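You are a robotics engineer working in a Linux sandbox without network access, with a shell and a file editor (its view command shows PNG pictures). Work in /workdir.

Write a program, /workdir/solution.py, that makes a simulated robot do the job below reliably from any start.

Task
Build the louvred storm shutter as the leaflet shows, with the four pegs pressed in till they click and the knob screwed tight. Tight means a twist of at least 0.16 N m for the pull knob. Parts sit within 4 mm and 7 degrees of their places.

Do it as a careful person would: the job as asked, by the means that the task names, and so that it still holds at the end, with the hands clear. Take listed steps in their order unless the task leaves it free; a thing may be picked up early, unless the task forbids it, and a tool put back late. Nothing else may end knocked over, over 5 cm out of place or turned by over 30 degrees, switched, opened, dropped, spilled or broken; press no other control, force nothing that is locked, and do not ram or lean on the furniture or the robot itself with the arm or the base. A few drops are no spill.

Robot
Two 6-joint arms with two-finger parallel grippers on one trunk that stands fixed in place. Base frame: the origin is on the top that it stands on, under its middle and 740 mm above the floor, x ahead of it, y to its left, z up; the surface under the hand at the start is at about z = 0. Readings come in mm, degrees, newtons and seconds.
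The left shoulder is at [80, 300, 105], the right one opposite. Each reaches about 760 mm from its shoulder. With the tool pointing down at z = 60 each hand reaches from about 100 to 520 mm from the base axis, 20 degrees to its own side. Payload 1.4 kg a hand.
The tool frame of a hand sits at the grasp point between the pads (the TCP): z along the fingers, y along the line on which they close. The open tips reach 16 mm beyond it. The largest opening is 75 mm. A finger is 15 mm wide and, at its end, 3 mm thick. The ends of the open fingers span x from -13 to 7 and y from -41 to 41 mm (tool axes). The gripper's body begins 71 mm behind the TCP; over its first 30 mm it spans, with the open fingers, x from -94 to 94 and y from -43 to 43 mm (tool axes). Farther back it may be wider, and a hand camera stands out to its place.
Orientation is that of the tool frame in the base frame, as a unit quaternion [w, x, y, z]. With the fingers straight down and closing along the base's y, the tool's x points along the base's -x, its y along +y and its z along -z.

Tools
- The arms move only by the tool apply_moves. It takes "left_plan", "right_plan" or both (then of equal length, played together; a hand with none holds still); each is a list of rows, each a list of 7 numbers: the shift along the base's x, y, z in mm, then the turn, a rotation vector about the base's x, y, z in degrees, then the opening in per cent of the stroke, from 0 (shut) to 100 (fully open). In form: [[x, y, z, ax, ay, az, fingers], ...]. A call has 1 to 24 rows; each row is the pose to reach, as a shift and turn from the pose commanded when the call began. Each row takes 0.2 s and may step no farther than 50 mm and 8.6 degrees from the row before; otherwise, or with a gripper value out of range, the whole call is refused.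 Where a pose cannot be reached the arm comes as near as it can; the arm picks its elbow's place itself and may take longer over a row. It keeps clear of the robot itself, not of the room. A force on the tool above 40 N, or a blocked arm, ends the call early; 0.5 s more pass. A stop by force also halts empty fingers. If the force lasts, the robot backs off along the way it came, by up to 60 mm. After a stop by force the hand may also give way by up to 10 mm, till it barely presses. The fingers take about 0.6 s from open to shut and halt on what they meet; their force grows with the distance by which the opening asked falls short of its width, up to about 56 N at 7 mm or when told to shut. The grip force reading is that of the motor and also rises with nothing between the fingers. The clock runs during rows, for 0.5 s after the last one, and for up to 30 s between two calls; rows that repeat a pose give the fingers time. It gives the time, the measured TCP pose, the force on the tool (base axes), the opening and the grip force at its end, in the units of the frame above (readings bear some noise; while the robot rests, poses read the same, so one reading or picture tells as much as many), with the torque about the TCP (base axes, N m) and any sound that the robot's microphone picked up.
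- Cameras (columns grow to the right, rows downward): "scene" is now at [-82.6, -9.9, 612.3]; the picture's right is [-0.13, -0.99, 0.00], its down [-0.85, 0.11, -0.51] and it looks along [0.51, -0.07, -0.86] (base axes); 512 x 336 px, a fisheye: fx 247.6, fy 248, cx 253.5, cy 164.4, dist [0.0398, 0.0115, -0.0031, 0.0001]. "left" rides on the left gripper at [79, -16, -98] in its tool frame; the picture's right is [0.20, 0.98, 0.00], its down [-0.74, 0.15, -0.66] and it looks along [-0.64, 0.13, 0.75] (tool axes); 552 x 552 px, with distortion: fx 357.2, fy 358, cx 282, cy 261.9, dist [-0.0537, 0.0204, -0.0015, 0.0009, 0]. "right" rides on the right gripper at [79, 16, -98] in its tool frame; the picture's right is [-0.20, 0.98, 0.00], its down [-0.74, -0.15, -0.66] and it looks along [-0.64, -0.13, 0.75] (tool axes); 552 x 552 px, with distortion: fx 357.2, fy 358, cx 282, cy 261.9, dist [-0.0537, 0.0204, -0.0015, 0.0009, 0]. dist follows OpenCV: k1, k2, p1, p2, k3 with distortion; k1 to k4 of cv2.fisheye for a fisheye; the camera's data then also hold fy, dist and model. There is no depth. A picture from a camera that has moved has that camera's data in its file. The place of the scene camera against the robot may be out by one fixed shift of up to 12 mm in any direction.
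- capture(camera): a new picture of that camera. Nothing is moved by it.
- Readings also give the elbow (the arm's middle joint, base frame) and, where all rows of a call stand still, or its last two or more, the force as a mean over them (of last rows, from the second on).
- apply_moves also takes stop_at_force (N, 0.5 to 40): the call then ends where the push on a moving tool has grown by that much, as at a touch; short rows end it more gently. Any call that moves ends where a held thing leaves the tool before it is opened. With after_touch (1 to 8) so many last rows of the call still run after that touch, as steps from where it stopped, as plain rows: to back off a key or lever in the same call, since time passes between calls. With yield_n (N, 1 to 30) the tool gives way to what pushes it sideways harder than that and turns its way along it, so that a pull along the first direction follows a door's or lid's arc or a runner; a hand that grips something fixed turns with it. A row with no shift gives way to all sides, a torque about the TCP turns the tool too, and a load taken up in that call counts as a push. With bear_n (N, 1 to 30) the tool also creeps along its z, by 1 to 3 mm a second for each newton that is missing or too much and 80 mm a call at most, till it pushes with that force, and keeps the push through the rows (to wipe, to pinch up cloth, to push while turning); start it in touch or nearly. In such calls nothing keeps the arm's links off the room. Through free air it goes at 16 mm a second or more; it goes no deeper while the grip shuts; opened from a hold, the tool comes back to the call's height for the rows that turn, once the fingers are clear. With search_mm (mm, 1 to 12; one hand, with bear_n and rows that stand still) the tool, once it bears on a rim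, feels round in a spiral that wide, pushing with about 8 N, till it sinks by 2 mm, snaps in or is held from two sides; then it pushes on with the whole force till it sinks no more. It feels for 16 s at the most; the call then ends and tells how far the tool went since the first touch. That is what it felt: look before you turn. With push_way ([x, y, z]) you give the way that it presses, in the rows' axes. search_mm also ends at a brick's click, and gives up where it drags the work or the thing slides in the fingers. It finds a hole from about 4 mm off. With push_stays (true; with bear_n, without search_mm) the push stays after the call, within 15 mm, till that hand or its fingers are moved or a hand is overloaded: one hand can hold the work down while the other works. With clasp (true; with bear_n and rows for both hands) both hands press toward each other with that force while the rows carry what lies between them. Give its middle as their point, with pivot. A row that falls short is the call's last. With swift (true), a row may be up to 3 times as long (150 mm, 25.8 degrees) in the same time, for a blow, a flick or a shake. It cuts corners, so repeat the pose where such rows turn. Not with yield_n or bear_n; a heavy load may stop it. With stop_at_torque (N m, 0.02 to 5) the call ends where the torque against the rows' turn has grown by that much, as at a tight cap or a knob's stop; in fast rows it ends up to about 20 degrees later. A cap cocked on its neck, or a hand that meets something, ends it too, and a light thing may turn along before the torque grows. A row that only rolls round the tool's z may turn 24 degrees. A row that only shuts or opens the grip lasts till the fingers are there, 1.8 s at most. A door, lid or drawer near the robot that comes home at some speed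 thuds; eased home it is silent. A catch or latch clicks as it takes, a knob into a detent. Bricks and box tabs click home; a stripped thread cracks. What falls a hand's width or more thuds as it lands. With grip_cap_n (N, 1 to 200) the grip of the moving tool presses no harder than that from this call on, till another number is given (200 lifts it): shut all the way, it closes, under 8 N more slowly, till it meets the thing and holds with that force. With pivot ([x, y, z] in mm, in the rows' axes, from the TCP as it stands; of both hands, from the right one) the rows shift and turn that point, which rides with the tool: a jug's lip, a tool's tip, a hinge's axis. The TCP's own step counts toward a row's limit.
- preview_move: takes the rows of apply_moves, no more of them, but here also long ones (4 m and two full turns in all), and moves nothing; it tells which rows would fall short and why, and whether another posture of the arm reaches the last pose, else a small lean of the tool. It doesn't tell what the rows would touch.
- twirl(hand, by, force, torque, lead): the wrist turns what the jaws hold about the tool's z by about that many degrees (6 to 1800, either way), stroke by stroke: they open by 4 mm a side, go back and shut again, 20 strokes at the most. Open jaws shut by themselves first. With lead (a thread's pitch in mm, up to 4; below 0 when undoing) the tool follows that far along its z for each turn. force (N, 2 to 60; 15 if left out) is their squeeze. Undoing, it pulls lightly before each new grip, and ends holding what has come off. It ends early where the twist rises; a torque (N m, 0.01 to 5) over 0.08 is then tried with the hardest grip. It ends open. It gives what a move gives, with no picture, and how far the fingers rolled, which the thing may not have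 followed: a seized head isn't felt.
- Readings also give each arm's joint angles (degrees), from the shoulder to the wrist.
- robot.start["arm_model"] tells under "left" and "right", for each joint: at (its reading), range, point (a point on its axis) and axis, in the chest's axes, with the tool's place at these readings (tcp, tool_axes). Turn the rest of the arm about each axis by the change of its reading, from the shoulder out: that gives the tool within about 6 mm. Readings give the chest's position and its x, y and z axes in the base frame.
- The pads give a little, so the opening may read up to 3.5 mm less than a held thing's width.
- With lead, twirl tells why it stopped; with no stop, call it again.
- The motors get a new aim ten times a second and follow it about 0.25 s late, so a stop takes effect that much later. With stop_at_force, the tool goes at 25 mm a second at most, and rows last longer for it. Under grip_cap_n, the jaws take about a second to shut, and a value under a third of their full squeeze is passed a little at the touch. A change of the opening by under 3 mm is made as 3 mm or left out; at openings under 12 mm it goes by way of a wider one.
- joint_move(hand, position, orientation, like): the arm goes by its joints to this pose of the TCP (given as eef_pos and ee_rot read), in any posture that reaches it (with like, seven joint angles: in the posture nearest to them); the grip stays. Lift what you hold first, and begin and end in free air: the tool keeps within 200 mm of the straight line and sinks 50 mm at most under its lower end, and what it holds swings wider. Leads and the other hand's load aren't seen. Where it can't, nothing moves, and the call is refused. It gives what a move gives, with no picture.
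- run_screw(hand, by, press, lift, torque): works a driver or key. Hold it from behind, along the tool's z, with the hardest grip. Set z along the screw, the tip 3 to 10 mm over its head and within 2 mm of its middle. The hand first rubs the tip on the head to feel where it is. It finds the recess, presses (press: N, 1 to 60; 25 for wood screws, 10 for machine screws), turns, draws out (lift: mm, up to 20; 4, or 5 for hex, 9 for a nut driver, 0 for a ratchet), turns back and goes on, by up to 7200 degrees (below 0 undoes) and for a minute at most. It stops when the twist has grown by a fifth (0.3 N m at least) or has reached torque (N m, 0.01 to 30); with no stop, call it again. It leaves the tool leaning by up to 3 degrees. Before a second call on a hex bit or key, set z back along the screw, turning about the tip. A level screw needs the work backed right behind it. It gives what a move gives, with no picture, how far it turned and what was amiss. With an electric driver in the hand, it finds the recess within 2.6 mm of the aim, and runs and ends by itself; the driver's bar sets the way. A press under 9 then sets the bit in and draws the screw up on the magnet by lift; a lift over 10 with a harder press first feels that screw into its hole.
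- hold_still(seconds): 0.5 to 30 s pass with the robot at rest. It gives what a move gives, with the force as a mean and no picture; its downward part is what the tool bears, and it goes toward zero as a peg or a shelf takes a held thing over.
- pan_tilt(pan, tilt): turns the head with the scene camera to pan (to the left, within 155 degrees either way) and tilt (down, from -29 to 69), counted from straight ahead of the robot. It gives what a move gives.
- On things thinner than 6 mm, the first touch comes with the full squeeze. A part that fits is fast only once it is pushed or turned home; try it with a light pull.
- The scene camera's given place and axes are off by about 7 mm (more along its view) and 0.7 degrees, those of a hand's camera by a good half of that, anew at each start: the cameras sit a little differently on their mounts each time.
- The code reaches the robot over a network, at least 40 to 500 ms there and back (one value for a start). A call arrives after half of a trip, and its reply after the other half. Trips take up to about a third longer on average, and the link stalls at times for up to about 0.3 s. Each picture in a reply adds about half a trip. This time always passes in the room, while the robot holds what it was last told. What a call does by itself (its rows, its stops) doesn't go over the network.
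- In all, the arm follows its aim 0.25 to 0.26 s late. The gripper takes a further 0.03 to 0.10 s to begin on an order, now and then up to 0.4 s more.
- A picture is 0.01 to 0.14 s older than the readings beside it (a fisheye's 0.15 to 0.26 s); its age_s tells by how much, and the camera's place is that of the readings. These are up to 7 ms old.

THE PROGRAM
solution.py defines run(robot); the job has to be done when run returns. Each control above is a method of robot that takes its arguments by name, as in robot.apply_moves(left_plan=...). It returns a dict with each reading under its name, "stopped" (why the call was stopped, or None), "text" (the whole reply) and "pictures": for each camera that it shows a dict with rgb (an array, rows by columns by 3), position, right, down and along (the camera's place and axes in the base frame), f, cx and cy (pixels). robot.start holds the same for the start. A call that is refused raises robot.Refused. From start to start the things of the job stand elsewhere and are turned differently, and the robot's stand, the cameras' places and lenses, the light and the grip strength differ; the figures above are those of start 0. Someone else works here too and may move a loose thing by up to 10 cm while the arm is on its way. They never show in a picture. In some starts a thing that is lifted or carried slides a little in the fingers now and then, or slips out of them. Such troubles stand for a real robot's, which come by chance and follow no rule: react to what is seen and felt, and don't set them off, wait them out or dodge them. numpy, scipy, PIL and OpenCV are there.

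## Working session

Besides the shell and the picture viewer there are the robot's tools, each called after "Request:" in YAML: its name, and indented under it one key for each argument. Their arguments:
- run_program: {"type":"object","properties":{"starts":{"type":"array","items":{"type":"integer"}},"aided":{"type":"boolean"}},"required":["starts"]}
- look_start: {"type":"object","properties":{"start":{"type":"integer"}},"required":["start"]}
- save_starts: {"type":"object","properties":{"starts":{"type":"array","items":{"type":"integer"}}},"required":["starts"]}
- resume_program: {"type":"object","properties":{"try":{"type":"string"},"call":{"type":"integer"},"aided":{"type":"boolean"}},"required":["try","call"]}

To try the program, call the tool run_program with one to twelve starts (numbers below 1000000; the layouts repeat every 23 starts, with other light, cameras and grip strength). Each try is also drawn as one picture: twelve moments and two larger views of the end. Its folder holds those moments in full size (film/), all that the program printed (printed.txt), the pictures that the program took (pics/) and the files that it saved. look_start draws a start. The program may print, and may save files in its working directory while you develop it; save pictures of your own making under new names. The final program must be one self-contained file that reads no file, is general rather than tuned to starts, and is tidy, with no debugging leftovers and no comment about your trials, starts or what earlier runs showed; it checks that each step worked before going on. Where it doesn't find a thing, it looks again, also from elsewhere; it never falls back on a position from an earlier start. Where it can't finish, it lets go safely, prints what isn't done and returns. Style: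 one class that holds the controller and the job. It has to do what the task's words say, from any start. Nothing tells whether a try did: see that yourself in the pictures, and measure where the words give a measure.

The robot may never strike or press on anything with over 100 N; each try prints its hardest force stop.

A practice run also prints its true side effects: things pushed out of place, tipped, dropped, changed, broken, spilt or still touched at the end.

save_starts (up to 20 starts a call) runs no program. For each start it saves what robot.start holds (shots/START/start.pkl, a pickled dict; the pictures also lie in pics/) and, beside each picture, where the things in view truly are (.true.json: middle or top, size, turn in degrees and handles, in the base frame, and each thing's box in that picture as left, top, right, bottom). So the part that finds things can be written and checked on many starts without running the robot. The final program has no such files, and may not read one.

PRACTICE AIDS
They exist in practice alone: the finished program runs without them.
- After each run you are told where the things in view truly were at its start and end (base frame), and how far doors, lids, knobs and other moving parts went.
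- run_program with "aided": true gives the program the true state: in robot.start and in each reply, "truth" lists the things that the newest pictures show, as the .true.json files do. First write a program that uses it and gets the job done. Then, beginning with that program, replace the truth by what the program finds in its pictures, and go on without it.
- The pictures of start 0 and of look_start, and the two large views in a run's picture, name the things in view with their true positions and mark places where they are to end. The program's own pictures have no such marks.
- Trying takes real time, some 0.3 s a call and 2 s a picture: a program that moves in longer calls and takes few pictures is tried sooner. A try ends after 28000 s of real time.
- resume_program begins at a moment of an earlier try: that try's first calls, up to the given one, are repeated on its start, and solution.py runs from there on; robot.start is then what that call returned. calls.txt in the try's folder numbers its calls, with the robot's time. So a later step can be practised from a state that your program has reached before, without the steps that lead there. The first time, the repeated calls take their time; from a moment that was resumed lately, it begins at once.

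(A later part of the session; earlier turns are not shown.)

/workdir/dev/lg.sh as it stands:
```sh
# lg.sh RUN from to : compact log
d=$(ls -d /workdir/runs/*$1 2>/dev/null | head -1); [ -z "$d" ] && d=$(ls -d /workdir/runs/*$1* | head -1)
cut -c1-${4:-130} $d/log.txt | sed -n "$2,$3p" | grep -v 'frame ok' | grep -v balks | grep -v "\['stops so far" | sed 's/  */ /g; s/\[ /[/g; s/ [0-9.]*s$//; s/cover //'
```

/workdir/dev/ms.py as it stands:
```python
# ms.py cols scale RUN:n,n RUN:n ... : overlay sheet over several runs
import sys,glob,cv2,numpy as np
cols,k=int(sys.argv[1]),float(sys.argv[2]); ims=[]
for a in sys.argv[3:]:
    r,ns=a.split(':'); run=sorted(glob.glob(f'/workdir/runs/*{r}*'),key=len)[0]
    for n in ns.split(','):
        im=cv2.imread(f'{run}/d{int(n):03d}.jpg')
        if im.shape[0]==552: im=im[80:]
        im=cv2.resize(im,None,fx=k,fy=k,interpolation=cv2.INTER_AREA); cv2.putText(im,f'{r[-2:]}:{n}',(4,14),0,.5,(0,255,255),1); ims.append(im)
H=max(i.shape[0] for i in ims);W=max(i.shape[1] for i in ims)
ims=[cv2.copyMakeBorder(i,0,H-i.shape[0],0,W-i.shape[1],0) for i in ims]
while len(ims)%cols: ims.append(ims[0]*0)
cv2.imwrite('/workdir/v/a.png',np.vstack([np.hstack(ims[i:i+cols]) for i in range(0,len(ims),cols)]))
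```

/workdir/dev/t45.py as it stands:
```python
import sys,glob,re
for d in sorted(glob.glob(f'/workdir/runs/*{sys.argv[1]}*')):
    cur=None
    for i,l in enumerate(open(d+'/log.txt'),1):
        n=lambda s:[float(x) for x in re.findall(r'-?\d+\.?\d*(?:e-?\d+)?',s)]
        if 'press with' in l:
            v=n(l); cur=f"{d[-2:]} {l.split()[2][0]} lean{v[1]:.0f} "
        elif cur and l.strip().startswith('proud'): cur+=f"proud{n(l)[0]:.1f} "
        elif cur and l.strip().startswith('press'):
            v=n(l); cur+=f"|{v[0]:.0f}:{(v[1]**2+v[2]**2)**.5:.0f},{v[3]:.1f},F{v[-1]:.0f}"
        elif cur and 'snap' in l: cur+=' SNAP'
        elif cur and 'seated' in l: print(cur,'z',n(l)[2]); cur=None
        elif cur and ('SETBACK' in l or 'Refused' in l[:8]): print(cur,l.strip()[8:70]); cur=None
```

```bash
cd /workdir/dev; sh lg.sh 039_start79 255 330 150
```

```text
 lowered [-0.18 -0.09 3.22 0.21 -0.34 -0.21]
 lowered [0.86 -2.6 0.97 -0.27 -0.38 -0.23]
 lowered [0.4 -1.87 2.4 -1.25 -0.17 -0.16]
 lowered [-1.45 -1.99 2.28 -1.05 -0.21 -0.18]
 #83 l strip* ok n124 0.93/1.0 x1 d [0.1 0. -0.1 -0. -0.1 0. ]
 now [-1.51 -0.35 3.39 -0.49 -0.42 -0.15] [43.73 46.25]
 lowered [-1. -0.28 -3.25 0.24 0.27 0.05]
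 #84 l strip* ok n131 0.94/1.0 x1 d [-0.1 -0. 0.3 -0.1 -0. -0. ]
 miss 6.7 [0.3 -5.35 3.35 -0.24 -0.11 -0.05]
 #85 l strip* ok n131 0.94/1.0 x1 d [-0.1 0. 0.2 -0.1 -0. -0. ]
 miss 1.1 [0.51 0.75 0.19 0.06 0.09 0.11]
 lowered [-0.29 -0.81 2.39 -0.08 -0.26 -0.31]
 lowered [-2.22 -2.71 0.19 -0.13 0.21 -0.29]
 lowered [-0.65 -2.2 2.63 -1.21 0.12 -0.11]
 lowered [-1.97 -2.49 2.74 -0.91 0.09 -0.12]
 #86 l strip* ok n126 0.95/1.0 x1 d [0.1 -0. -0.3 0.1 -0.1 0. ]
 now [-1.52 -0.75 4.17 -0.24 -0.26 -0.09] [45.14 46.41]
 lowered [-1.71 -2.43 -2.75 0.3 0.3 -0.47]
 #87 l strip* ok n130 0.96/1.0 x1 d [-0. -0. 0.1 -0.1 -0. -0. ]
 miss 6.1 [1.57 -3.09 3.61 -0.37 -0.3 0.44]
 #88 l strip* ok n126 0.93/1.0 x1 d [0. 0. 0. 0. -0. 0.]
 miss 1.6 [-0.29 -0.09 0.43 -0.11 0.07 -0.43]
 lowered [-0.04 -0.42 1.87 -0. -0.15 0.33]
 lowered [0.33 -3.2 0.68 -0.04 -0.24 -0.3 ]
 lowered [-0.92 -2.02 2.31 -1.21 0.14 -0.14]
 lowered [-1.21 -2.3 3.27 -0.89 -0.17 -0.16]
 #89 l strip* ok n125 0.99/1.0 x1 d [0. -0. -0.1 -0. -0.1 0. ]
 now [-1.56 -0.49 4.05 -0.26 -0.31 -0.15] [44.98 46.32]
 lowered [0.68 -1.57 -0.04 0.3 -0.27 -0.34]
SETBACK the strip does not go down between the rails
strip 1 t754 call402
 plan @[394. 258.]>Lh>@[396. 260.] t754
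 #90 l strip* ok n132 1.00/1.0 x1 d [-0. -0.1 -0.1 -0.1 -0.1 -0. ]
 miss 20.9 [2.67 -2.58 -20.33 -0.05 -0.41 0.07]
 #91 l strip* ok n129 0.98/1.0 x1 d [0. 0.1 0.1 -0. -0. 0. ]
 miss 2.8 [1.18 1.12 -1.54 0.22 0.16 0.06]
 lowered [0.77 -0.21 0.68 0.22 -0.19 -0.25]
 lowered [1.3 -3.01 0.02 0.14 -0.14 -0.18]
 lowered [2.11 -2.08 3.86 -1.27 -0.51 -0.2 ]
 lowered [-1.41 -1.9 1.33 -0.98 -0.12 -0.01]
 #92 l strip* ok n122 0.99/1.0 x1 d [0. 0.1 0.2 -0.1 -0. 0. ]
 now [-0.98 0.37 2.74 -0.44 -0.35 0.06] [43.21 45.46]
 #93 l strip ok n146 0.99/1.0 x1 d [-1.5 0.5 0.3 -0.1 -0. -0.1]
 seated [0.46 1.47 0.17 -0.01 0.08 -0.14]
strip 2 t775 call417
 plan @[456. -98.]>L0>@[388. 632.]>L3>@[218. 258.] t775
 #94 l strip ok n164 0.89/0.8 x1 d [3.4 0.5 3.7 -0.1 2.4 0.2]
 #95 l strip ok n173 0.89/0.8 x1 d [0.2 0.1 -0.7 -0.1 0.7 0. ]
 #96 l strip* ok n163 0.95/0.9 x4 d [0.9 -3.2 1.5 -0.4 0.1 0. ]
 plan @[462. -88.]>Lh>R10>@[394. -260.]>R1>@[218. 258.] t795
 #97 l strip* ok n165 0.96/0.9 x1 d [0.2 0.4 0.3 -0.1 -0. 0.2]
 #98 r strip NO n122 0.62/0.4 x46 d [0.7 -4.9 -4.6 0.8 0.2 -0.5]
 #99 r strip NO n87 0.56/0.4 x47 d [-0.6 0.6 -2.3 -0.5 0.9 0.4]
 #100 r strip* NO n54 0.45/0.1 x10 d [-12.6 8.2 7.8 -0.3 0.2 -0.8]
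 #100 r strip* NO n44 0.39/0.0 x21 d [0.1 0.2 -0. 0.1 -0.1 -1.1]
 #100 r strip* NO n58 0.48/0.1 x10 d [-12.6 8.1 7.8 -0.2 0.2 -0.8]
 #100 r strip* NO n47 0.42/0.0 x21 d [0.5 0. -0.3 0.1 -0.1 -1.1]
 plan @[431. -137.]>Rh>@[366. -240.]>R1>@[218. 258.] t838
 #101 r strip* ok n111 0.99/0.0 x5 d [-0.1 0.1 -0. -0.2 0.4 0. ]
 #102 r strip ok n97 0.82/1.0 x1 d [-2.1 -0.3 -0.5 -0.1 0. 0.1]
 plan @[365. -240.]>R1>@[218. 258.] t865
 #103 r strip ok n189 0.99/1.0 x1 d [0.3 -0.3 0.3 0.2 -0. -0.1]
 #104 r strip ok n184 0.97/0.9 x1 d [-0.4 0.5 0.7 -0. -0.1 0.2]
 #105 r strip* ok n161 0.93/0.8 x1 d [1.5 0.9 0.6 0.3 -0.2 -0.3]
 plan @[355. -246.]>Rh>@[218. 258.] t880
```

```bash
cd /workdir/dev; sh lg.sh 039_start79 330 660 130 | grep -v ' miss \| lowered\|peg\* ok\|look_at'
```

```text
 plan @[355. -246.]>Rh>@[218. 258.] t880
 #106 r strip* ok n159 0.93/0.8 x1 d [0. 0.4 0.1 -0. 0.1 0. ]
 #107 r strip* ok n148 0.87/0.8 x1 d [0.2 -0.1 -0.9 -0.4 -0. -0.1]
 #108 r strip* ok n139 0.87/1.0 x1 d [-0.1 -0.6 0. -0.1 -0. 0. ]
 now [1.38 -1.82 0.01 -0.6 0.14 0.13] [43.15 40.08]
 #109 r strip ok n157 0.91/0.9 x1 d [2.1 -1. -0.1 0. -0.1 0.5]
 seated [-0.97 -2.07 -0.07 -0.11 -0.04 0.53]
 survey [('?', [581.0, 275.0]), ('frame', [307.0, 259.0]), ('peg', [280.0, -210.0]), ('peg', [188.0, -226.0]), ('peg', [472.0, 14
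peg 1 t934 call517
 forget peg [280. -210. 8.]
 forget peg [188. -226. 8.]
 #111 r peg block NO n71 0.51/0.6 x8 d [-3.9 7.6 2.8 0.2 -0.1 -1. ]
 #111 r peg ok n83 0.92/1.0 x1 d [-1.8 -0.5 -0.3 -0.1 -3.4 -4.9]
 #111 r peg ok n70 0.85/0.9 x2 d [1.1 -1.5 -0.5 -0.7 -1.3 2.1]
 forget peg [472. 140. 8.]
 #112 l peg ok n71 0.83/0.9 x7 d [1. -0.1 -0.3 -2.7 -2.1 4.8]
 plan @[282. -217.]>R16>@[396. -200.]>L3>@[395. 396.] t962
 #113 r peg ok n78 0.90/0.9 x1 d [-0.4 0.6 -0.1 0.4 -0.6 -0.2]
 #114 r peg ok n78 0.89/0.9 x1 d [-0.3 -0.1 -0.3 0. 0.2 -0. ]
 plan @[281. -215.]>Rh>@[328. -242.]>L2>@[395. 396.] t998
 #117 r peg ok n81 0.92/1.0 x1 d [-0.7 -0.3 -0.4 3. -5.1 -0.3]
 plan @[327. -244.]>L2>@[395. 396.] t1013
 #118 l peg ok n51 0.77/0.8 x7 d [1.1 -0.4 0.1 -0.3 1.3 -0.3]
 #119 l peg ok n43 0.81/0.9 x2 d [0.8 0.2 0.1 0.1 0. 0. ]
 plan @[319. -228.]>Lh>@[395. 396.] t1040
 #123 l strip ok n101 0.74/0.6 x40 d [-0.3 -1.3 0.1 -0. -0. 0.1]
 offset [-1.58 -0.89 -0. ]
 #124 l frame NO n80 0.51/0.7 x1 d [0.3 -0. 0.4 0. -0. 0. ]
 in hole 8.0 [0.06 -0.96 10.12 -0.54 -0.33 0.12]
 #127 l peg ok n28 0.61/0.6 x5 d [-0.1 -1. -0.1 -0.6 -0.4 -0. ]
 seated [-0.06 -0.96 9.93 -0.57 -0.38 -0. ]
 press with left 2.188125917375658 0.0 [0. -5.81 -4.03 0.34 0.07 -0.02]
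 #128 l peg ok n40 0.83/0.9 x1 d [0.1 0.1 0. 0. -0. -0. ]
 proud 9.938601215170294 [0.05 -0.88 9.94 -0.73 0.3 119.93]
 width 14.4
 press 4 [-0.29 0.75 7.27 -0.02 0.35 0.24] [0.3, -0.2, 4.6]
 press 7 [-0.26 0.47 2.54 -0.14 0.44 0.24] [-1.8, 0.0, 7.9]
 press 10 [-0.06 0.23 0.12 -0.24 0.43 0.24] [2.5, -0.3, 14.7]
 TEXT 1099.0 ['heard: snap']
 press 13 [-0.66 0.08 -4.83 -0.27 0.54 0.24] [0.7, -0.5, 14.5]
 #129 l peg ok n36 0.72/0.7 x5 d [0.3 -0.2 -0.7 -0.5 -0.7 0. ]
 seated [0.29 -0.18 -0.66 -0.5 -0.68 0. ]
peg 2 t1104 call656
 plan @[185. -229.]>R0>@[397. 124.] t1104
 #130 r peg ok n70 0.88/1.0 x1 d [-0.5 1. 0. -0.9 0.3 0.6]
 #131 r peg ok n81 0.92/1.0 x1 d [-0.5 -0.6 0.3 1.2 -0. -0.1]
 plan @[201. -229.]>Rh>@[397. 124.] t1122
 #135 r strip ok n224 0.80/0.6 x40 d [-0.1 -0.1 -0.3 0. -0. -0.1]
 offset [-2.06 -1. -0. ]
 #136 r frame NO n21 0.22/0.2 x1 d [0. -0. -0. 0. 0. -0.]
 in hole 8.0 [0.42 0.96 11.93 0.24 -0.13 -0.04]
 in hole 8.0 [1.1 1.56 12.58 0.18 -0.27 0.24]
 in hole 8.0 [0.89 0.33 12.33 0.3 -0.5 -0.05]
 in hole 8.0 [-0.38 1.98 12.55 -0.02 -0.51 0.14]
 in hole 8.0 [1.47 0.43 12.77 0.67 -0.02 0.09]
 in hole 8.0 [3.47 2.71 12.88 0.08 -0.15 0.02]
 in hole 8.0 [2.03 -0.98 14.67 1.53 -1.07 -0.15]
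SETBACK the peg does not find the frame's hole
peg 2 t1226 call730
 plan @[404. 118.]>Rh>@[397. 124.] t1226
 #147 r strip ok n240 0.83/0.5 x40 d [-0.4 0.1 -0.3 -0. 0. -0.1]
 offset [-2.61 -0.93 -0. ]
 #148 r frame NO n48 0.50/0.6 x1 d [0.1 0.1 0. -0. -0. 0. ]
 in hole 8.0 [0.48 0.37 9.87 -0.12 -0.16 -0.03]
 #155 r peg ok n45 0.87/0.9 x1 d [1. 0.8 0.8 -0.1 -0.2 -0. ]
 seated [1. 0.79 10.83 -0.11 -0.15 -0. ]
 press with left 2.55088595453918 0.0 [0. -6.61 -4.06 0.34 0.04 -0.01]
 #156 l peg ok n38 0.76/0.8 x2 d [-0.7 -0.1 -0.7 -0.2 -0. 0. ]
 proud 10.19917642999522 [0.32 0.77 10.2 0.08 -0.48 -135. ]
 width 14.4
 press 4 [-0.12 0.11 5.07 -0.02 0.48 0.12] [0.3, 0.5, 6.1]
 press 7 [0.14 -0.1 0.21 0.02 0.57 0.23] [2.4, -1.6, 11.4]
 TEXT 1316.5 ['heard: snap']
 press 10 [-0.25 -0.5 -5.51 -0.15 0.68 0.24] [-1.8, 0.7, 12.1]
 #157 l peg ok n28 0.82/0.8 x2 d [-0.1 -0.1 -0.4 0.4 -0.3 0.1]
 seated [-0.1 -0.05 -0.42 0.36 -0.25 0. ]
peg 3 t1323 call791
 plan @[209. -4.]>L16>@[124. 682.]>L4>@[216. 394.] t1323
 #158 l peg ok n71 0.81/0.8 x1 d [0.7 -1.1 -0.1 6.7 1.8 0.8]
 #159 l peg ok n75 0.86/0.9 x1 d [-0.7 -0.4 0.1 -0.4 0.1 0.2]
 plan @[209. -6.]>Lh>@[374. 584.]>L4>@[216. 394.] t1354
 #162 l peg NO n41 0.47/0.5 x7 d [-0.3 1.2 -0. 0.1 0.5 -0.1]
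 #163 l frame NO n0 0.00/0.0 x1 d [0. 0. 0. 0. 0. 0.]
 forget peg [375. 585. 8.]
 #163 l peg ok n79 0.69/0.8 x7 d [1.3 -0.9 0. -1.4 1.7 1.5]
 plan @[481. 142.]>L9>@[460. 464.]>L1>@[216. 394.] t1385
 #164 l peg ok n97 0.81/0.8 x1 d [0.5 -1.7 -0. -3.6 -1.4 -0.9]
 #165 l peg ok n91 0.77/0.7 x3 d [-0.6 0.3 -0.3 0.2 0.2 -0.5]
 plan @[480. 140.]>Lh>@[496. 284.]>L1>@[216. 394.] t1422
 #168 l peg ok n96 0.83/0.9 x1 d [-3.1 0. 0.2 1.1 0.2 0.8]
 plan @[492. 285.]>L1>@[216. 394.] t1440
 #169 l peg ok n73 0.83/0.9 x1 d [-0. -1.4 -0.2 1. -2.9 -0.8]
 #170 l peg ok n73 0.85/0.9 x1 d [-0.3 -0. -0.3 0.1 0.2 0.1]
 plan @[494. 300.]>Lh>@[216. 394.] t1463
 #174 l strip ok n76 1.00/1.0 x1 d [-0.6 -0.1 -0.2 -0. 0. 0. ]
 offset [0.33 -1.08 -0. ]
 #177 l peg* NO n21 0.66/0.9 x4 d [0.3 0.5 0.1 0.1 -0.1 -0. ]
 in hole 8.0 [1.19 3.77 11.79 1.67 0.2 1.71]
 in hole 8.0 [1.27 3.45 12.2 0.31 -0.69 0.41]
 in hole 8.0 [-0.52 1.65 13.92 1.08 -0.91 0.59]
 in hole 8.0 [-0.47 2.94 13.43 0.64 -0.43 -0.33]
 in hole 8.0 [1.78 2.55 12.18 1.18 -0.44 0.24]
 in hole 8.0 [2.59 4.2 14.53 -0.17 -1.06 0.13]
 #183 l frame NO n43 0.23/0.4 x3 d [-1. 0. -1.4 0. 0.2 -0. ]
 in hole 8.0 [0.02 1.26 12.15 1.52 -1.44 0.94]
SETBACK the peg does not find the frame's hole
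peg 3 t1573 call1077
 plan @[208. 395.]>Lh>@[216. 394.] t1573
 #184 l peg* NO n27 0.45/0.5 x4 d [0. 0.1 0. 0.1 -0.1 0. ]
 #184 l peg* NO n30 0.50/0.5 x13 d [0. 0.1 0. 0.6 -0.3 0.1]
 #184 l peg* NO n28 0.47/0.5 x4 d [-0. 0.1 -0. 0.1 -0.1 0. ]
 #184 l peg* NO n28 0.47/0.5 x13 d [-0.1 -0.1 0. 0.6 -0.4 -0. ]
SETBACK the left camera does not make out the peg in the hand
peg 3 t1576 call1086
 plan @[214. 396.]>Lh>@[216. 394.] t1576
 #185 l peg* NO n27 0.45/0.5 x4 d [0. 0.1 -0. 0. -0.1 -0. ]
 #185 l peg* NO n27 0.45/0.5 x13 d [-0.3 -0.5 -0. 0.2 -0.4 -0.3]
 #185 l peg* NO n27 0.45/0.5 x4 d [0. 0.1 -0. 0. -0.1 -0. ]
```

```bash
cd /workdir/dev; sh lg.sh 039_start79 660 805 130 | grep -v ' miss \|peg\* \|look_at' | head -70; python ms.py 4 0.7 039_start79:174,176,177,180,183,184,190,196
```

```text
SETBACK the left camera does not make out the peg in the hand
 forget peg [498. 300. 12.]
peg 3 t1598 call1101
 #186 l peg ok n84 0.89/1.0 x1 d [-1.3 0.6 0.3 2. -3.4 -5.9]
 plan @[519. 319.]>L16>@[122. 636.]>L4>@[216. 394.] t1602
 #187 l peg ok n77 0.88/0.9 x1 d [-0.3 -1.6 -0.3 0.6 -8.3 -1.2]
 #188 l peg ok n69 0.79/0.8 x3 d [1.2 -0.2 -0. -0. 0. 0.1]
 plan @[515. 317.]>Lh>@[460. 482.]>L4>@[216. 394.] t1639
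 #191 l peg ok n73 0.83/0.9 x1 d [2.5 2.4 -0. 1.6 -0.3 -0.7]
 plan @[462. 485.]>L4>@[216. 394.] t1661
 #192 l peg ok n49 0.96/0.9 x1 d [2.9 -0.9 0.4 1. 1.8 0.4]
 #193 l peg ok n51 0.91/0.8 x1 d [1.3 0.2 1.1 0.4 -0.5 0.2]
 plan @[443. 494.]>Lh>@[216. 394.] t1685
 #197 l strip NO n0 0.00/0.0 x1 d [0. 0. 0. 0. 0. 0.]
 offset [0.33 -1.08 -0. ]
 lowered [-1.11 -0.1 -1.29 -0.32 0.04 0.2 ]
 lowered [0.52 0.43 4.35 0.12 -0.1 -0.39]
 in hole 8.0 [1.06 0.27 12.8 0.01 -0.21 -0.48]
 lowered [0.68 -0.02 5.33 0.3 -0.07 -0.46]
 #201 l frame NO n96 0.52/0.5 x2 d [-0.1 -0.1 -0.2 -0.1 0. 0. ]
 in hole 8.0 [0.67 -2.28 13.47 0.42 -0.07 -0.46]
 lowered [-0.82 0.33 4.97 0.07 -0.03 0.16]
 in hole 8.0 [-0.44 2.61 13.43 0.12 -0.12 0.1 ]
 lowered [-0.69 -0.16 5.12 -0.01 0.25 -0.31]
 in hole 8.0 [1.2 0.21 13.25 -0.02 0.28 -0.34]
 lowered [-0.55 -0.12 4.91 0.01 0.07 -0.03]
 #204 l frame NO n97 0.55/0.5 x2 d [-0.3 0.1 -0.3 -0. 0.1 0.1]
 in hole 8.0 [-2.54 -0.1 13.11 0.09 0.08 -0.03]
 lowered [-0.6 0.57 5.27 0.16 -0.03 -0.29]
 in hole 8.0 [-0.02 -4.2 13.67 0.12 -0.12 -0.39]
 lowered [0.81 1.24 5.4 0.1 -0.34 -0.14]
 in hole 8.0 [1.16 5.62 13.46 0.24 -0.36 -0.27]
SETBACK the peg does not find the frame's hole
peg 3 t1772 call1288
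 plan @[217. 401.]>Lh>@[216. 394.] t1772
 #209 l strip NO n0 0.00/0.0 x1 d [0. 0. 0. -0. 0. 0.]
 offset [0.33 -1.08 -0. ]
 lowered [-0.5 -0.28 -1.35 -0.19 -0.08 0.05]
 lowered [0.62 0.73 4.76 0.26 -0.29 0.02]
 in hole 8.0 [0.78 0.68 13.07 0.07 -0.27 -0.1 ]
 lowered [-0.07 -0.22 5.61 0.21 0.31 -0.2 ]
 in hole 8.0 [0.01 -2.23 13.51 0.45 0.3 -0.24]
 lowered [-0.04 0.35 4.96 0.27 -0.09 -0.26]
 in hole 8.0 [0.2 2.72 13.17 0.22 -0.1 -0.36]
 lowered [0.38 0.39 4.87 0.18 -0.25 -0.13]
 #215 l frame NO n99 0.54/0.5 x2 d [-0. -0. -0.1 -0. 0. 0.1]
 in hole 8.0 [2.37 0.49 12.75 -0.01 -0.26 -0.13]
 lowered [-0.57 0.38 4.51 0.11 0.03 -0.02]
 in hole 8.0 [-2.18 0.09 13.1 0.21 0. -0.16]
 lowered [-0.76 0.28 4.86 -0.01 -0.38 0.27]
 in hole 8.0 [-0.67 -4.16 13.12 0.26 -0.28 0.16]
 lowered [0.32 0.3 5.14 0.26 0.16 -0.18]
 in hole 8.0 [0.68 4.72 13.4 0.01 0.12 -0.26]
SETBACK the peg does not find the frame's hole
peg 3 t1848 call1352
 plan @[218. 399.]>Lh>@[216. 394.] t1848
```

View /workdir/v/a.png

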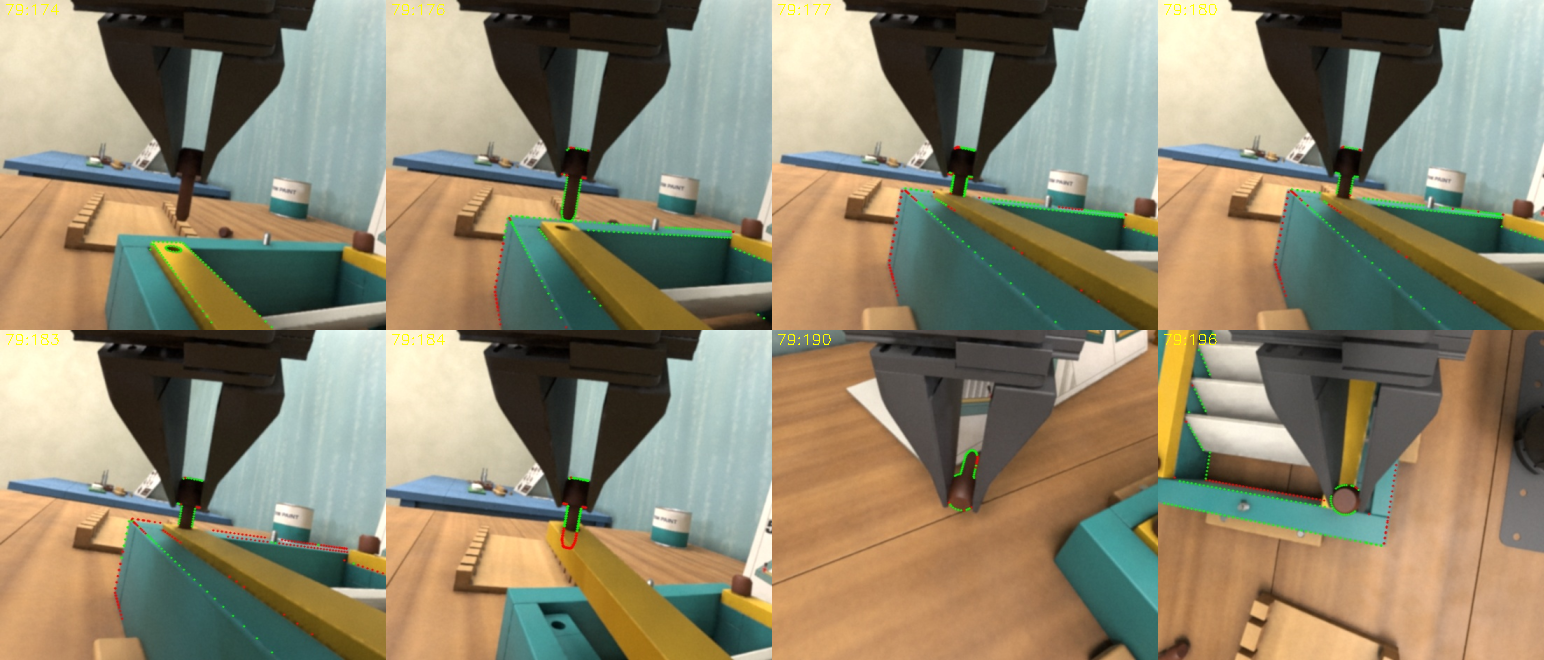

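```bash
cd /workdir/dev; cat ms.py; sh lg.sh 039_start79 603 648 130; cat > z.py <<'E'
import sys, cv2, glob, numpy as np
# z.py RUN n,n x0 y0 x1 y1 scale
d = glob.glob(f'/workdir/runs/*{sys.argv[1]}')[0]; x0, y0, x1, y1 = map(int, sys.argv[3:7]); s = float(sys.argv[7])
ims = [cv2.resize(cv2.imread(f'{d}/d{int(n):03d}.jpg')[y0:y1, x0:x1], None, fx=s, fy=s, interpolation=cv2.INTER_CUBIC) for n in sys.argv[2].split(',')]
cv2.imwrite('/workdir/v/a.png', np.hstack(ims))
E
python z.py 039_start79 177,179,183 170 190 330 340 3
```

```text
# ms.py cols scale RUN:n,n RUN:n ... : overlay sheet over several runs
import sys,glob,cv2,numpy as np
cols,k=int(sys.argv[1]),float(sys.argv[2]); ims=[]
for a in sys.argv[3:]:
    r,ns=a.split(':'); run=sorted(glob.glob(f'/workdir/runs/*{r}*'),key=len)[0]
    for n in ns.split(','):
        im=cv2.imread(f'{run}/d{int(n):03d}.jpg')
        if im.shape[0]==552: im=im[80:]
        im=cv2.resize(im,None,fx=k,fy=k,interpolation=cv2.INTER_AREA); cv2.putText(im,f'{r[-2:]}:{n}',(4,14),0,.5,(0,255,255),1); ims.append(im)
H=max(i.shape[0] for i in ims);W=max(i.shape[1] for i in ims)
ims=[cv2.copyMakeBorder(i,0,H-i.shape[0],0,W-i.shape[1],0) for i in ims]
while len(ims)%cols: ims.append(ims[0]*0)
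cv2.imwrite('/workdir/v/a.png',np.vstack([np.hstack(ims[i:i+cols]) for i in range(0,len(ims),cols)]))
 plan @[494. 300.]>Lh>@[216. 394.] t1463
 #172 l peg* ok n52 0.83/0.9 x3 d [0.3 0.6 -0. 0.3 -0.2 -0. ]
 miss 17.4 [-0.24 -0.79 -17.2 0.49 1.41 -0.82]
 #173 l peg* ok n52 0.83/0.9 x1 d [0.3 0.5 0. 0.2 -0.1 -0. ]
 miss 2.6 [0.56 -2.16 -0.19 -0.67 0.14 0.07]
 #174 l strip ok n76 1.00/1.0 x1 d [-0.6 -0.1 -0.2 -0. 0. 0. ]
 offset [0.33 -1.08 -0. ]
 #175 l peg* ok n51 0.82/1.0 x1 d [0. 0. -0.1 -0.2 0.1 -0. ]
 miss 12.2 [-1.79 -0.68 -12.02 0.11 0.28 0.42]
 #176 l peg* ok n52 0.83/0.9 x1 d [0.1 0.3 0.1 -0.1 0.1 -0. ]
 miss 1.5 [-1.16 0.3 -0.41 0.35 0.29 0. ]
 lowered [0.18 1.35 2.87 0.48 -0.21 -0.36]
 lowered [0.23 1.11 3.83 0.5 -0.63 0.13]
 #177 l peg* NO n21 0.66/0.9 x4 d [0.3 0.5 0.1 0.1 -0.1 -0. ]
 #177 l peg* ok n27 0.84/0.9 x13 d [1.4 2.8 0.9 1.2 0.6 1.6]
 in hole 8.0 [1.19 3.77 11.79 1.67 0.2 1.71]
 lowered [-0.37 1.33 4.48 0.29 -0.55 0.42]
 #178 l peg* ok n27 0.84/0.9 x1 d [0.1 0.3 -0.5 0.1 -0. 0. ]
 in hole 8.0 [1.27 3.45 12.2 0.31 -0.69 0.41]
 lowered [0.81 3.28 6.25 0.85 -0.93 0.65]
 #179 l peg* ok n28 0.82/0.9 x1 d [0.1 0.3 -0. 0.2 -0.2 -0. ]
 in hole 8.0 [-0.52 1.65 13.92 1.08 -0.91 0.59]
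 lowered [1.52 1.37 5.02 0.48 -0.5 -0.36]
 #180 l peg* ok n27 0.84/0.9 x1 d [0.1 0.3 0.6 0.1 -0. 0. ]
 in hole 8.0 [-0.47 2.94 13.43 0.64 -0.43 -0.33]
 lowered [0.13 3.3 5.15 1.09 -0.59 0.3 ]
 #181 l peg* ok n29 0.91/1.0 x1 d [0.2 0.3 -0.5 0.1 -0. 0. ]
 in hole 8.0 [1.78 2.55 12.18 1.18 -0.44 0.24]
 lowered [-0.3 0. 4.86 -0.28 -0.58 0.09]
 #182 l peg* ok n25 0.74/0.8 x4 d [0.1 0.2 0.8 0.2 -0.2 -0. ]
 in hole 8.0 [2.59 4.2 14.53 -0.17 -1.06 0.13]
 lowered [2.22 5.08 4.95 1.38 -1.29 0.96]
 #183 l peg* ok n27 0.84/1.0 x1 d [0.1 0.2 -0.8 0.1 -0.2 -0. ]
 #183 l frame NO n43 0.23/0.4 x3 d [-1. 0. -1.4 0. 0.2 -0. ]
 in hole 8.0 [0.02 1.26 12.15 1.52 -1.44 0.94]
SETBACK the peg does not find the frame's hole
```

View /workdir/v/a.png

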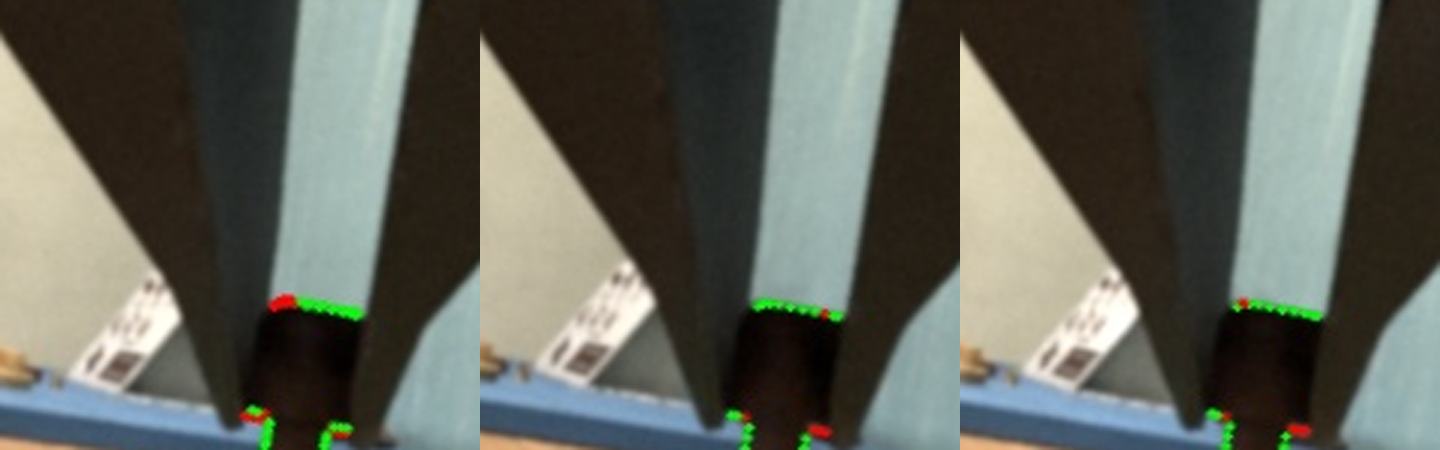

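```bash
cd /workdir/dev; python z.py 039_start79 176,177,179,183 200 270 320 400 3.2
```

```text
(no output)
```

View /workdir/v/a.png

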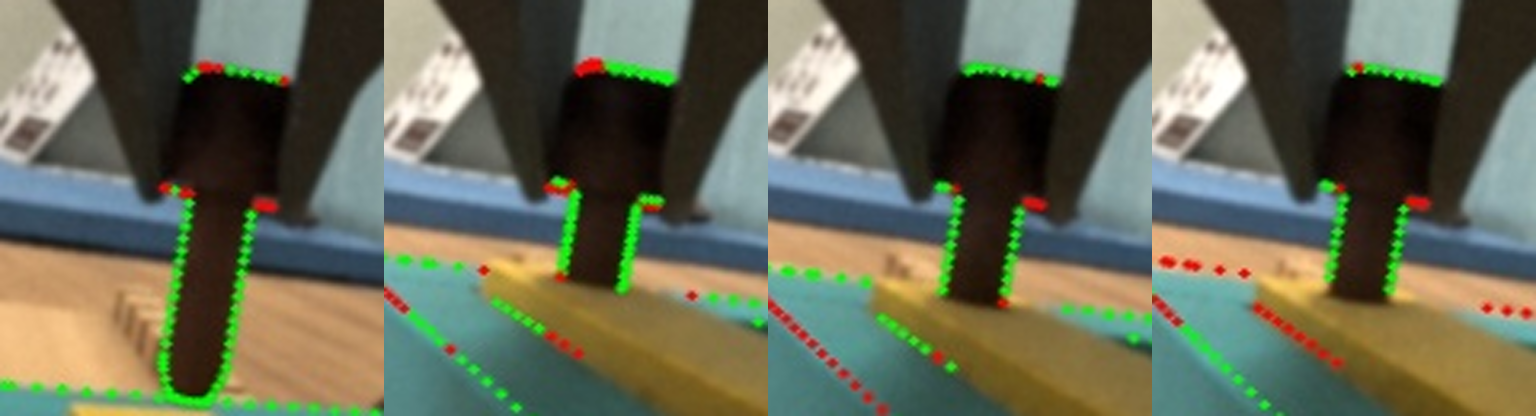

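```bash
cd /workdir/dev; python t45.py 039 2>&1 | cut -c1-190 | head -50
```

```text
69 l lean10 proud10.3 |4:1,5.9,F5|7:1,1.9,F9|10:1,-0.6,F15 SNAP|13:2,-5.2,F15 z -0.3
69 r lean10 proud8.7 |4:0,5.6,F7|7:1,3.7,F11 SNAP|10:1,-0.4,F12 z -0.29
69 l lean10 proud9.6 |4:1,6.8,F5|7:1,3.3,F8|10:1,2.0,F12 SNAP|13:2,-2.7,F12 z -0.53
69 r lean10 proud9.7 |4:1,7.9,F5|7:1,4.4,F7|10:1,2.3,F12 SNAP|13:1,-2.4,F14 z -0.19
70 r lean10 proud11.1 |4:1,9.5,F6|7:1,4.9,F7|10:1,3.9,F13 SNAP|13:1,-1.0,F16 z -0.39
70 r lean10 proud9.4 |4:0,7.9,F6|7:1,4.5,F9|10:1,2.1,F14 SNAP|13:1,-2.3,F15 z -0.66
70 r lean10 proud9.8 |4:1,7.8,F6|7:1,4.3,F8|10:1,2.1,F13 SNAP|13:0,-2.2,F14 z -0.29
70 r lean10 proud9.8 |4:1,8.4,F6|7:1,4.5,F9|10:1,3.2,F12 SNAP|13:2,-1.5,F13 z -1.33
72 r lean10 proud8.5 |4:0,6.0,F6|7:1,1.3,F10|10:1,-0.7,F15 SNAP|13:1,-4.8,F16 z -1.2
72 r lean10 proud10.1 |4:0,8.3,F4|7:1,4.1,F8|10:1,1.3,F14 SNAP|13:1,-3.3,F16 z -0.81
72 r lean10 proud10.6 |4:1,9.4,F4|7:1,6.1,F7|10:0,4.3,F12 SNAP|13:1,-0.7,F11 z -0.33
72 r lean10 proud9.3 |4:1,7.9,F5|7:1,6.0,F6|10:1,2.9,F10|13:2,0.9,F14 SNAP|16:1,-3.3,F15 z -1.53
75 r lean10 proud9.7 |4:1,4.2,F6|7:1,2.0,F13|10:0,0.0,F16|13:1,-1.5,F17 SNAP|16:1,-3.9,F21 z -1.88
75 r lean10 proud9.2 |4:1,5.9,F6|7:1,2.3,F10 SNAP|10:0,-3.1,F12 z -0.58
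75 r lean10 proud9.6 |4:1,8.5,F5|7:1,5.1,F8|10:1,3.4,F13 SNAP|13:1,-1.4,F14 z -0.27
75 r lean10 proud10.5 |4:1,8.4,F6|7:1,5.3,F9|10:1,3.7,F12 SNAP|13:1,-0.7,F12 z -1.08
76 r lean20 proud9.7 |4:1,7.4,F6|7:1,3.2,F11 SNAP|10:1,-0.6,F11 z 0.18
76 r lean10 proud11.0 |4:1,8.5,F6|7:1,5.3,F9|10:1,4.0,F16 SNAP|13:1,-0.5,F14 z 0.28
76 l lean10 proud9.5 |4:1,7.3,F5|7:1,2.9,F8|10:1,0.5,F14 SNAP|13:1,-4.0,F16 z -0.97
76 r lean10 proud8.5 |4:1,7.0,F7|7:0,4.3,F8|10:0,2.7,F12|13:1,1.6,F16 SNAP|16:1,-2.7,F16 z -0.5
79 l lean0 proud9.9 |4:1,7.3,F5|7:1,2.5,F8|10:0,0.1,F15 SNAP|13:1,-4.8,F14 z -0.66
79 l lean0 proud10.2 |4:0,5.1,F6|7:0,0.2,F11 SNAP|10:1,-5.5,F12 z -0.42
80 r lean10 proud10.5 |4:0,6.1,F7|7:0,3.4,F9|10:1,1.6,F13 SNAP|13:0,-3.0,F14 z -0.58
80 r lean10 proud10.6 |4:1,8.4,F6|7:1,4.5,F8|10:2,2.8,F14 SNAP|13:2,-1.9,F15 z -0.32
80 r lean0 proud11.1 |4:1,8.2,F6|7:0,5.1,F8|10:0,3.4,F14 SNAP|13:1,-0.9,F13 z 0.48
80 r lean10 proud8.9 |4:1,7.5,F6|7:0,4.6,F7|10:0,2.4,F12 SNAP|13:1,-1.7,F12 z -0.86
81 l lean10 proud10.3 |4:1,7.3,F5|7:1,3.9,F10|10:1,1.6,F14 SNAP|13:1,-3.0,F14 z -0.83
81 r lean10 proud10.7 |4:2,6.5,F7|7:2,3.0,F10|10:1,0.6,F15 SNAP|13:2,-4.0,F16 z -1.68
81 l lean10 proud11.1 |4:0,8.5,F6|7:1,4.8,F8|10:1,2.8,F12 SNAP|13:1,-1.9,F13 z -0.01
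81 r lean0 proud8.8 |4:1,6.3,F5|7:1,3.1,F8|10:2,1.8,F13|13:2,0.1,F16 SNAP|16:2,-3.8,F19 z -1.62
83 r lean10 proud8.7 |4:2,4.5,F8|7:2,0.8,F8|10:2,-1.0,F14 SNAP|13:2,-5.3,F13 z -1.39
83 r lean10 proud9.9 |4:2,7.9,F6|7:1,4.2,F8|10:2,1.9,F12 SNAP|13:1,-2.3,F14 z -1.25
83 r lean10 proud10.2 |4:1,8.6,F6|7:1,5.2,F9|10:1,3.1,F14 SNAP|13:1,-0.8,F17 z -0.86
83 r lean10 proud10.0 |4:1,7.7,F5|7:1,4.7,F6|10:2,3.2,F10|13:2,1.5,F15 SNAP|16:1,-2.7,F17 z -1.13
```

```bash
cd /workdir/dev; sh lg.sh 039_start80 640 790 120 | grep -v ' miss \|peg\* ok\|look_at' | tail -62; ls /workdir/runs/039_start80 | grep -v '^d[0-9]\|^ck_'
```

```text
 #176 r peg* NO n39 0.62/0.7 x4 d [0. 0. 0.4 0.1 -0.1 0. ]
 #176 r peg* NO n40 0.63/0.7 x14 d [-0.2 -0.8 0.1 3.3 -1.1 0.4]
 #178 r strip ok n100 0.94/0.9 x1 d [-0.7 0.4 0. 0. -0. 0.1]
 offset [2.26 1.06 -0. ]
 lowered [0.33 -1.01 -0.32 -0.13 0.66 0.55]
 lowered [-0.66 -0.56 2.41 -0.47 -0.01 0.05]
 in hole 8.0 [-0.38 -0.88 11.08 -0.76 -0.02 0.07]
SETBACK the right arm cannot reach
peg 4 t1496 call1289
 #182 r peg ok n33 0.70/0.6 x4 d [0.1 0.7 -1.4 -0.5 0.1 -0. ]
 seated [0.14 0.67 8.64 -0.5 0.1 -0. ]
 press with right 2.105598023423593 9.999999999999975 [0. -2.86 -4.34 0.02 0.01 -0.01]
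 #183 r peg ok n52 0.96/1.0 x1 d [0.5 -0.8 0.2 -0.3 0.6 0. ]
 proud 8.866044988220253 [0.57 -0.08 8.87 -0.24 1.1 74.99]
 width 14.5
 press 4 [-0.3 0.51 7.49 0.22 0.03 0.25] [0.5, -0.1, 5.6]
 press 7 [0.26 0.34 4.57 0.15 -0.03 0.35] [0.8, -0.4, 7.0]
 press 10 [-0.4 0.22 2.39 0.32 0.23 0.23] [0.9, -0.1, 12.1]
 TEXT 1531.2 ['heard: snap']
 press 13 [-0.58 0.34 -1.68 0.46 0.23 0.25] [1.7, 0.3, 12.1]
 #184 r peg ok n48 0.92/0.9 x1 d [-0. -0.7 -0.9 -0.2 -0.6 -0.1]
 seated [-0.01 -0.7 -0.86 -0.15 -0.56 -0. ]
 survey [('?', [545.0, -291.0]), ('frame', [263.0, -321.0]), ('peg', [353.0, -186.0]), ('strip', [176.0, -320.0])
knob t1547 call1380
 #186 r frame NO n0 0.00/0.0 x1 d [0. 0. 0. 0. 0. 0.]
 forget knob [48. -776. 14.]
 #186 r knob ok n58 0.97/1.0 x1 d [-0.1 1.5 0.6 -1.5 -0.2 -0.6]
 plan @[46. -774.]>R0>@[264. -162.] t1561
 #187 r knob ok n94 0.99/1.0 x1 d [0.9 1.5 -0.6 0.4 0.2 -1.2]
 #188 r knob ok n96 0.98/1.0 x1 d [-0.2 -0.4 0.3 -0.4 -0.1 -0.1]
 #189 r knob* ok n64 0.93/0.9 x1 d [0.1 -0. -0.3 0.1 0.1 0. ]
 plan @[46. -774.]>Rh>@[264. -162.] t1588
 #190 r knob* ok n62 0.90/1.0 x1 d [-0. 0. 0. 0.1 0. 0. ]
 #191 r knob* ok n62 0.90/1.0 x1 d [-0. 0. 0.1 0. 0. -0. ]
 #192 r knob* ok n63 0.91/1.0 x1 d [-0. 0. 0. 0. 0. -0.]
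 #193 r knob* ok n61 0.88/0.9 x1 d [-0. -0. -0. 0. -0. -0.]
 lowered [-1.85 -0.2 5.7 0.13 0.29 0.35]
 #194 r knob* ok n60 0.87/0.9 x1 d [0. 0. -0. 0. -0. -0.]
 on stud [-2.13 -0.96 8.8 0.06 0.32 0.37]
 lowered [0.39 0.64 2.99 0.02 -0.04 0.4 ]
 #195 r knob* ok n61 0.88/0.9 x1 d [-0. 0.1 0.1 0. -0. -0. ]
 on stud [-0.21 0.36 5.95 -0.01 0.04 0.38]
 #196 r knob ok n78 0.81/0.8 x1 d [-0.1 0.2 -0.2 0. -0.3 -0.2]
 seated [-0.06 0.18 5.28 0.01 -0.27 -0. ]
 #197 r knob ok n86 0.86/0.9 x1 d [-0.2 -0.1 -0.1 0.1 0.1 0. ]
 twist 5.22 0 0.11 0.0
 #198 r frame NO n74 0.54/0.6 x2 d [0.1 0.3 0.2 0. -0. 0.1]
 #198 r knob ok n86 0.86/0.9 x1 d [-0.2 0.2 -0.3 0. 0.1 0.1]
 twist 4.99 0 0.03 0.09
 #199 r knob ok n83 0.83/0.9 x1 d [0.3 -0. -1. -0. 0.1 -0. ]
 twist 4.01 0 0.06 0.06
 #200 r frame NO n72 0.54/0.6 x2 d [0.1 0.1 0.1 0. -0. 0.1]
 #200 r knob ok n86 0.85/0.9 x1 d [0. 0.2 -0.7 -0.1 0.1 0. ]
 twist 3.5 0 0.0 0.08
 #201 r frame NO n70 0.53/0.6 x2 d [-0.1 -0.3 0.1 -0.1 0. 0.1]
 #201 r knob ok n85 0.85/0.9 x1 d [-0.3 -0.2 -1. -0.1 0.1 0. ]
 twist 2.93 0 0.04 0.07
 #202 r knob ok n83 0.83/0.9 x1 d [0.4 0. -1. -0. 0.1 -0. ]
 twist 1.9 0 0.03 0.07
 #203 r knob ok n85 0.85/0.9 x1 d [0.1 0. -0.7 0. -0. 0. ]
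 twist 1.2 0 0.02 0.07
 #204 r frame NO n68 0.52/0.6 x2 d [0.2 0.1 0.1 0. -0. 0. ]
calls.txt
film
film.png
log.txt
moves.txt
pics
printed.txt
solution.py
store.pkl
texts.txt
```

```bash
cd /workdir/dev; for r in 036 037 038 039; do for d in /workdir/runs/${r}_start*; do awk '/^(cover )?strip [12]/{s=1} /^peg/{s=0} s&&/ now /{sub(/.*\] \[/,"["); printf "%s ",$0} s&&/seated/{gsub(/ +/," "); printf "=%s,%s ",$3,$4}' $d/log.txt 2>/dev/null; done; echo; done | sed 's/  */ /g' | cut -c1-1500; grep -n "def steepest" -A5 p*.py; sh lg.sh 039_start75 96 135 130
```

```text
[45.55 41.98] =0.63,0.08 [43.53 43.54] =-1.96,0.05 TEXT 826.0 ['stopped in row 8 (right hand): the held thing left the tool; the commanded pose is now the measured one'] SETBACK the right arm was stopped: stopped in row 8 (right hand): the held thing left the tool; the commanded pose is now the measured one [43.43 41.95] =0.91,2.1 [50.17 40.33] [50.22 41.58] [50.51 41.52] [44.96 43.98] =0.2,-0.43 [43.62 43.65] =2.6,-0.01 [44.23 43.48] =-3.35,0.06 [43.08 42.32] =-0.32,0.08 [44.98 43.19] =0.14,-0.66 [44.48 44.04] =1.49,0.14 [45.15 45.74] =0.32,-2.49 [45.07 45.06] =-0.71,0.13 [44.59 41.78] =-2.83,-0.03 [44.76 42.69] =0.61,-0.66 [43.87 42.82] =1.14,-4. =0.55,-3.61 [42.42 40.92] =2.59,0.19 [44.31 45.85] =0.36,-1.38 [51.41 40.76] [48.24 48.46] [43.91 42.49] =3.85,-0.12 [44.51 43.31] =0.77,-2.79 [43.24 43.49] =0.77,2.2 [43.7 41.97] =-2.72,-0.05 
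[43.31 42.46] =1.57,0.08 [44. 41.45] =-2.7,0.02 [44.25 42.17] =0.41,0.79 [42.74 42.35] =-3.06,0.12 [45.32 43.91] =2.79,-0.02 [43.68 41.89] =-3.3,-0.01 [44.34 42.1 ] =1.83,0.09 [45.56 42.18] =-1.91,0.07 [43.82 42.47] =1.1,0.05 [44.09 42.96] =-3.04,-0.02 [43.38 42.76] =2.49,0. [44.78 42.5 ] =0.23,-3.9 [47.8 47.97] [43.67 43.62] =3.02,0.05 [44.29 44.97] =-3.01,0.17 [42.52 43.98] =0.65,2.17 [42.74 44.54] =0.73,-0.68 [43.9 45.23] =2.2,0.01 [44.23 41.94] =0.02,0.04 [50.75 41.39] [50.6 41.93] [50.55 42.57] [50.87 42.63] [50.79 42.51] [54.15 30.75] [50.48 53.19] [53.24 44.54] [53.28 46.91] [40.94 43.57] =2.53,-0.01 TEXT 904.9 ['stopped in row 7 (right hand): the held thing left the tool; the commanded pose is now the measured one'] SETBACK the right arm was stopped: stopped in row 7 (right hand): the held thing left the tool; the commanded pose is now the measured one [45.23 43.2 ] =-1.67,0.08 [44.81 41.23] =-0.95,0.06 [43.51 43.92] =-2.52,0.05 [44.23 43.02] =1.21,0.04 [43.9 43.12] =-3.39,0.07 

[44.22 42.84] =0.13,1.44 [44.42 43.86] =0.15,-2.26 [42.99 42.34] =3.24,-0.04 [43.96 42.02] =0.79,-1.79 [44.05 41.47] =2.35,0.05 [43.99 42.71] =-3.05,0.05 [43.36 40.88] =0.92,0.88 [44.92 41.87] =0.45,-2.02 [43.44 39.86] =1.24,-0.01 [44.3 39.57] =0.15,-2.23 [43.73 46.25] [45.14 46.41] [44.98 46.32] [43.21 45.46] =0.46,1.47 [43.15 40.08] =-2.07,-0.07 [41.85 42.7 ] =0.41,3.55 [44.19 43.54] =0.53,-2.79 [46.19 45.11] =-0.75,0.05 [44.05 44.73] =-2.89,0.07 [43.95 41.5 ] =2.32,0.01 [44.92 42.22] =-1.86,-0.04 
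p4_arm.py:36:def steepest(T):
p4_arm.py-37-    """The steepest way up for a tool at T in the plane of its pads."""
p4_arm.py-38-    return unit(Z - T[:3, 1] * T[2, 1])
p4_arm.py-39-
p4_arm.py-40-
p4_arm.py-41-def between(balls, others):
 #36 l slat ok n140 1.00/1.0 x1 d [2.3 -0.9 2.7 0.1 -0.7 -0. ]
 plan @[443. 104.]>L2>R5>@[315. -265.] t333
 #37 l slat ok n164 0.98/1.0 x1 d [0.6 0. 1.3 -0. 0.2 -0. ]
 #38 l slat ok n198 0.94/0.9 x1 d [-0.2 -0.3 -0.3 0.2 0.2 -0.2]
 #39 l slat* ok n124 0.98/0.9 x1 d [-0.6 -0.1 -0.5 -0.1 0.2 -0.1]
 plan @[442. 104.]>Lh>R4>@[315. -265.] t358
 #40 l slat* NO n25 0.20/0.3 x5 d [-0.1 0.1 0.2 -0.2 -0.1 -0.2]
 #40 l slat* NO n46 0.36/0.2 x56 d [-25.4 9.1 13. 2.8 1.1 -0.9]
 #40 l slat* NO n25 0.20/0.3 x5 d [-0.2 -0.1 0.2 -0.2 -0.1 -0.3]
 #40 l slat* ok n93 0.71/0.6 x56 d [-41.9 11.9 13.6 18. 10. -19. ]
SETBACK the right arm cannot reach
slat 4 t374 call197
 plan @[352. 94.]>Lh>R3>@[315. -265.] t374
 #41 l slat* NO n90 0.67/0.4 x44 d [-28.8 -10.4 8.5 0. 0. 0.1]
 #41 l slat* NO n85 0.67/0.2 x56 d [2.2 2.2 -0.7 0. 0.1 -1.8]
 #41 l slat* ok n84 0.65/0.3 x44 d [-0.2 -0.2 -0. -0. 0.1 -0.7]
 #42 r slat NO n56 0.25/0.2 x5 d [0.1 0.6 1.1 -0.5 -0.4 0.3]
 #43 r slat NO n87 0.44/0.3 x42 d [42.3 15.5 -11.9 -0. -0. 0. ]
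 closed to 0.0
SETBACK the right hand missed the slat
slat 4 t414 call216
 plan @[205. -43.]>Lh>R3>@[315. -265.] t414
 #44 l slat* NO n89 0.64/0.3 x44 d [-21.9 -7.9 6.1 0.3 -0.3 0.6]
 #44 l slat* NO n85 0.65/0.5 x56 d [-5. -0. 1.6 -0.4 0.2 -1.1]
 #44 l slat* ok n83 0.64/0.5 x44 d [-1.1 -0.1 0.1 0.2 -0.2 0.3]
 #45 r slat NO n53 0.27/0.1 x5 d [-0.3 0.5 0.4 -0.1 0.4 -0.1]
 #46 r slat NO n43 0.19/0.1 x3 d [-0. -0.1 -0.2 0.2 0.1 -0.1]
 closed to 0.0
SETBACK the right hand missed the slat
 forget slat [242. 92. 41.]
slat 4 t474 call244
 look_at [242. 92. 10.] None
 #47 l slat ok n180 1.00/1.0 x1 d [-1.6 -0.4 -4.2 0.3 -2.4 0.2]
```

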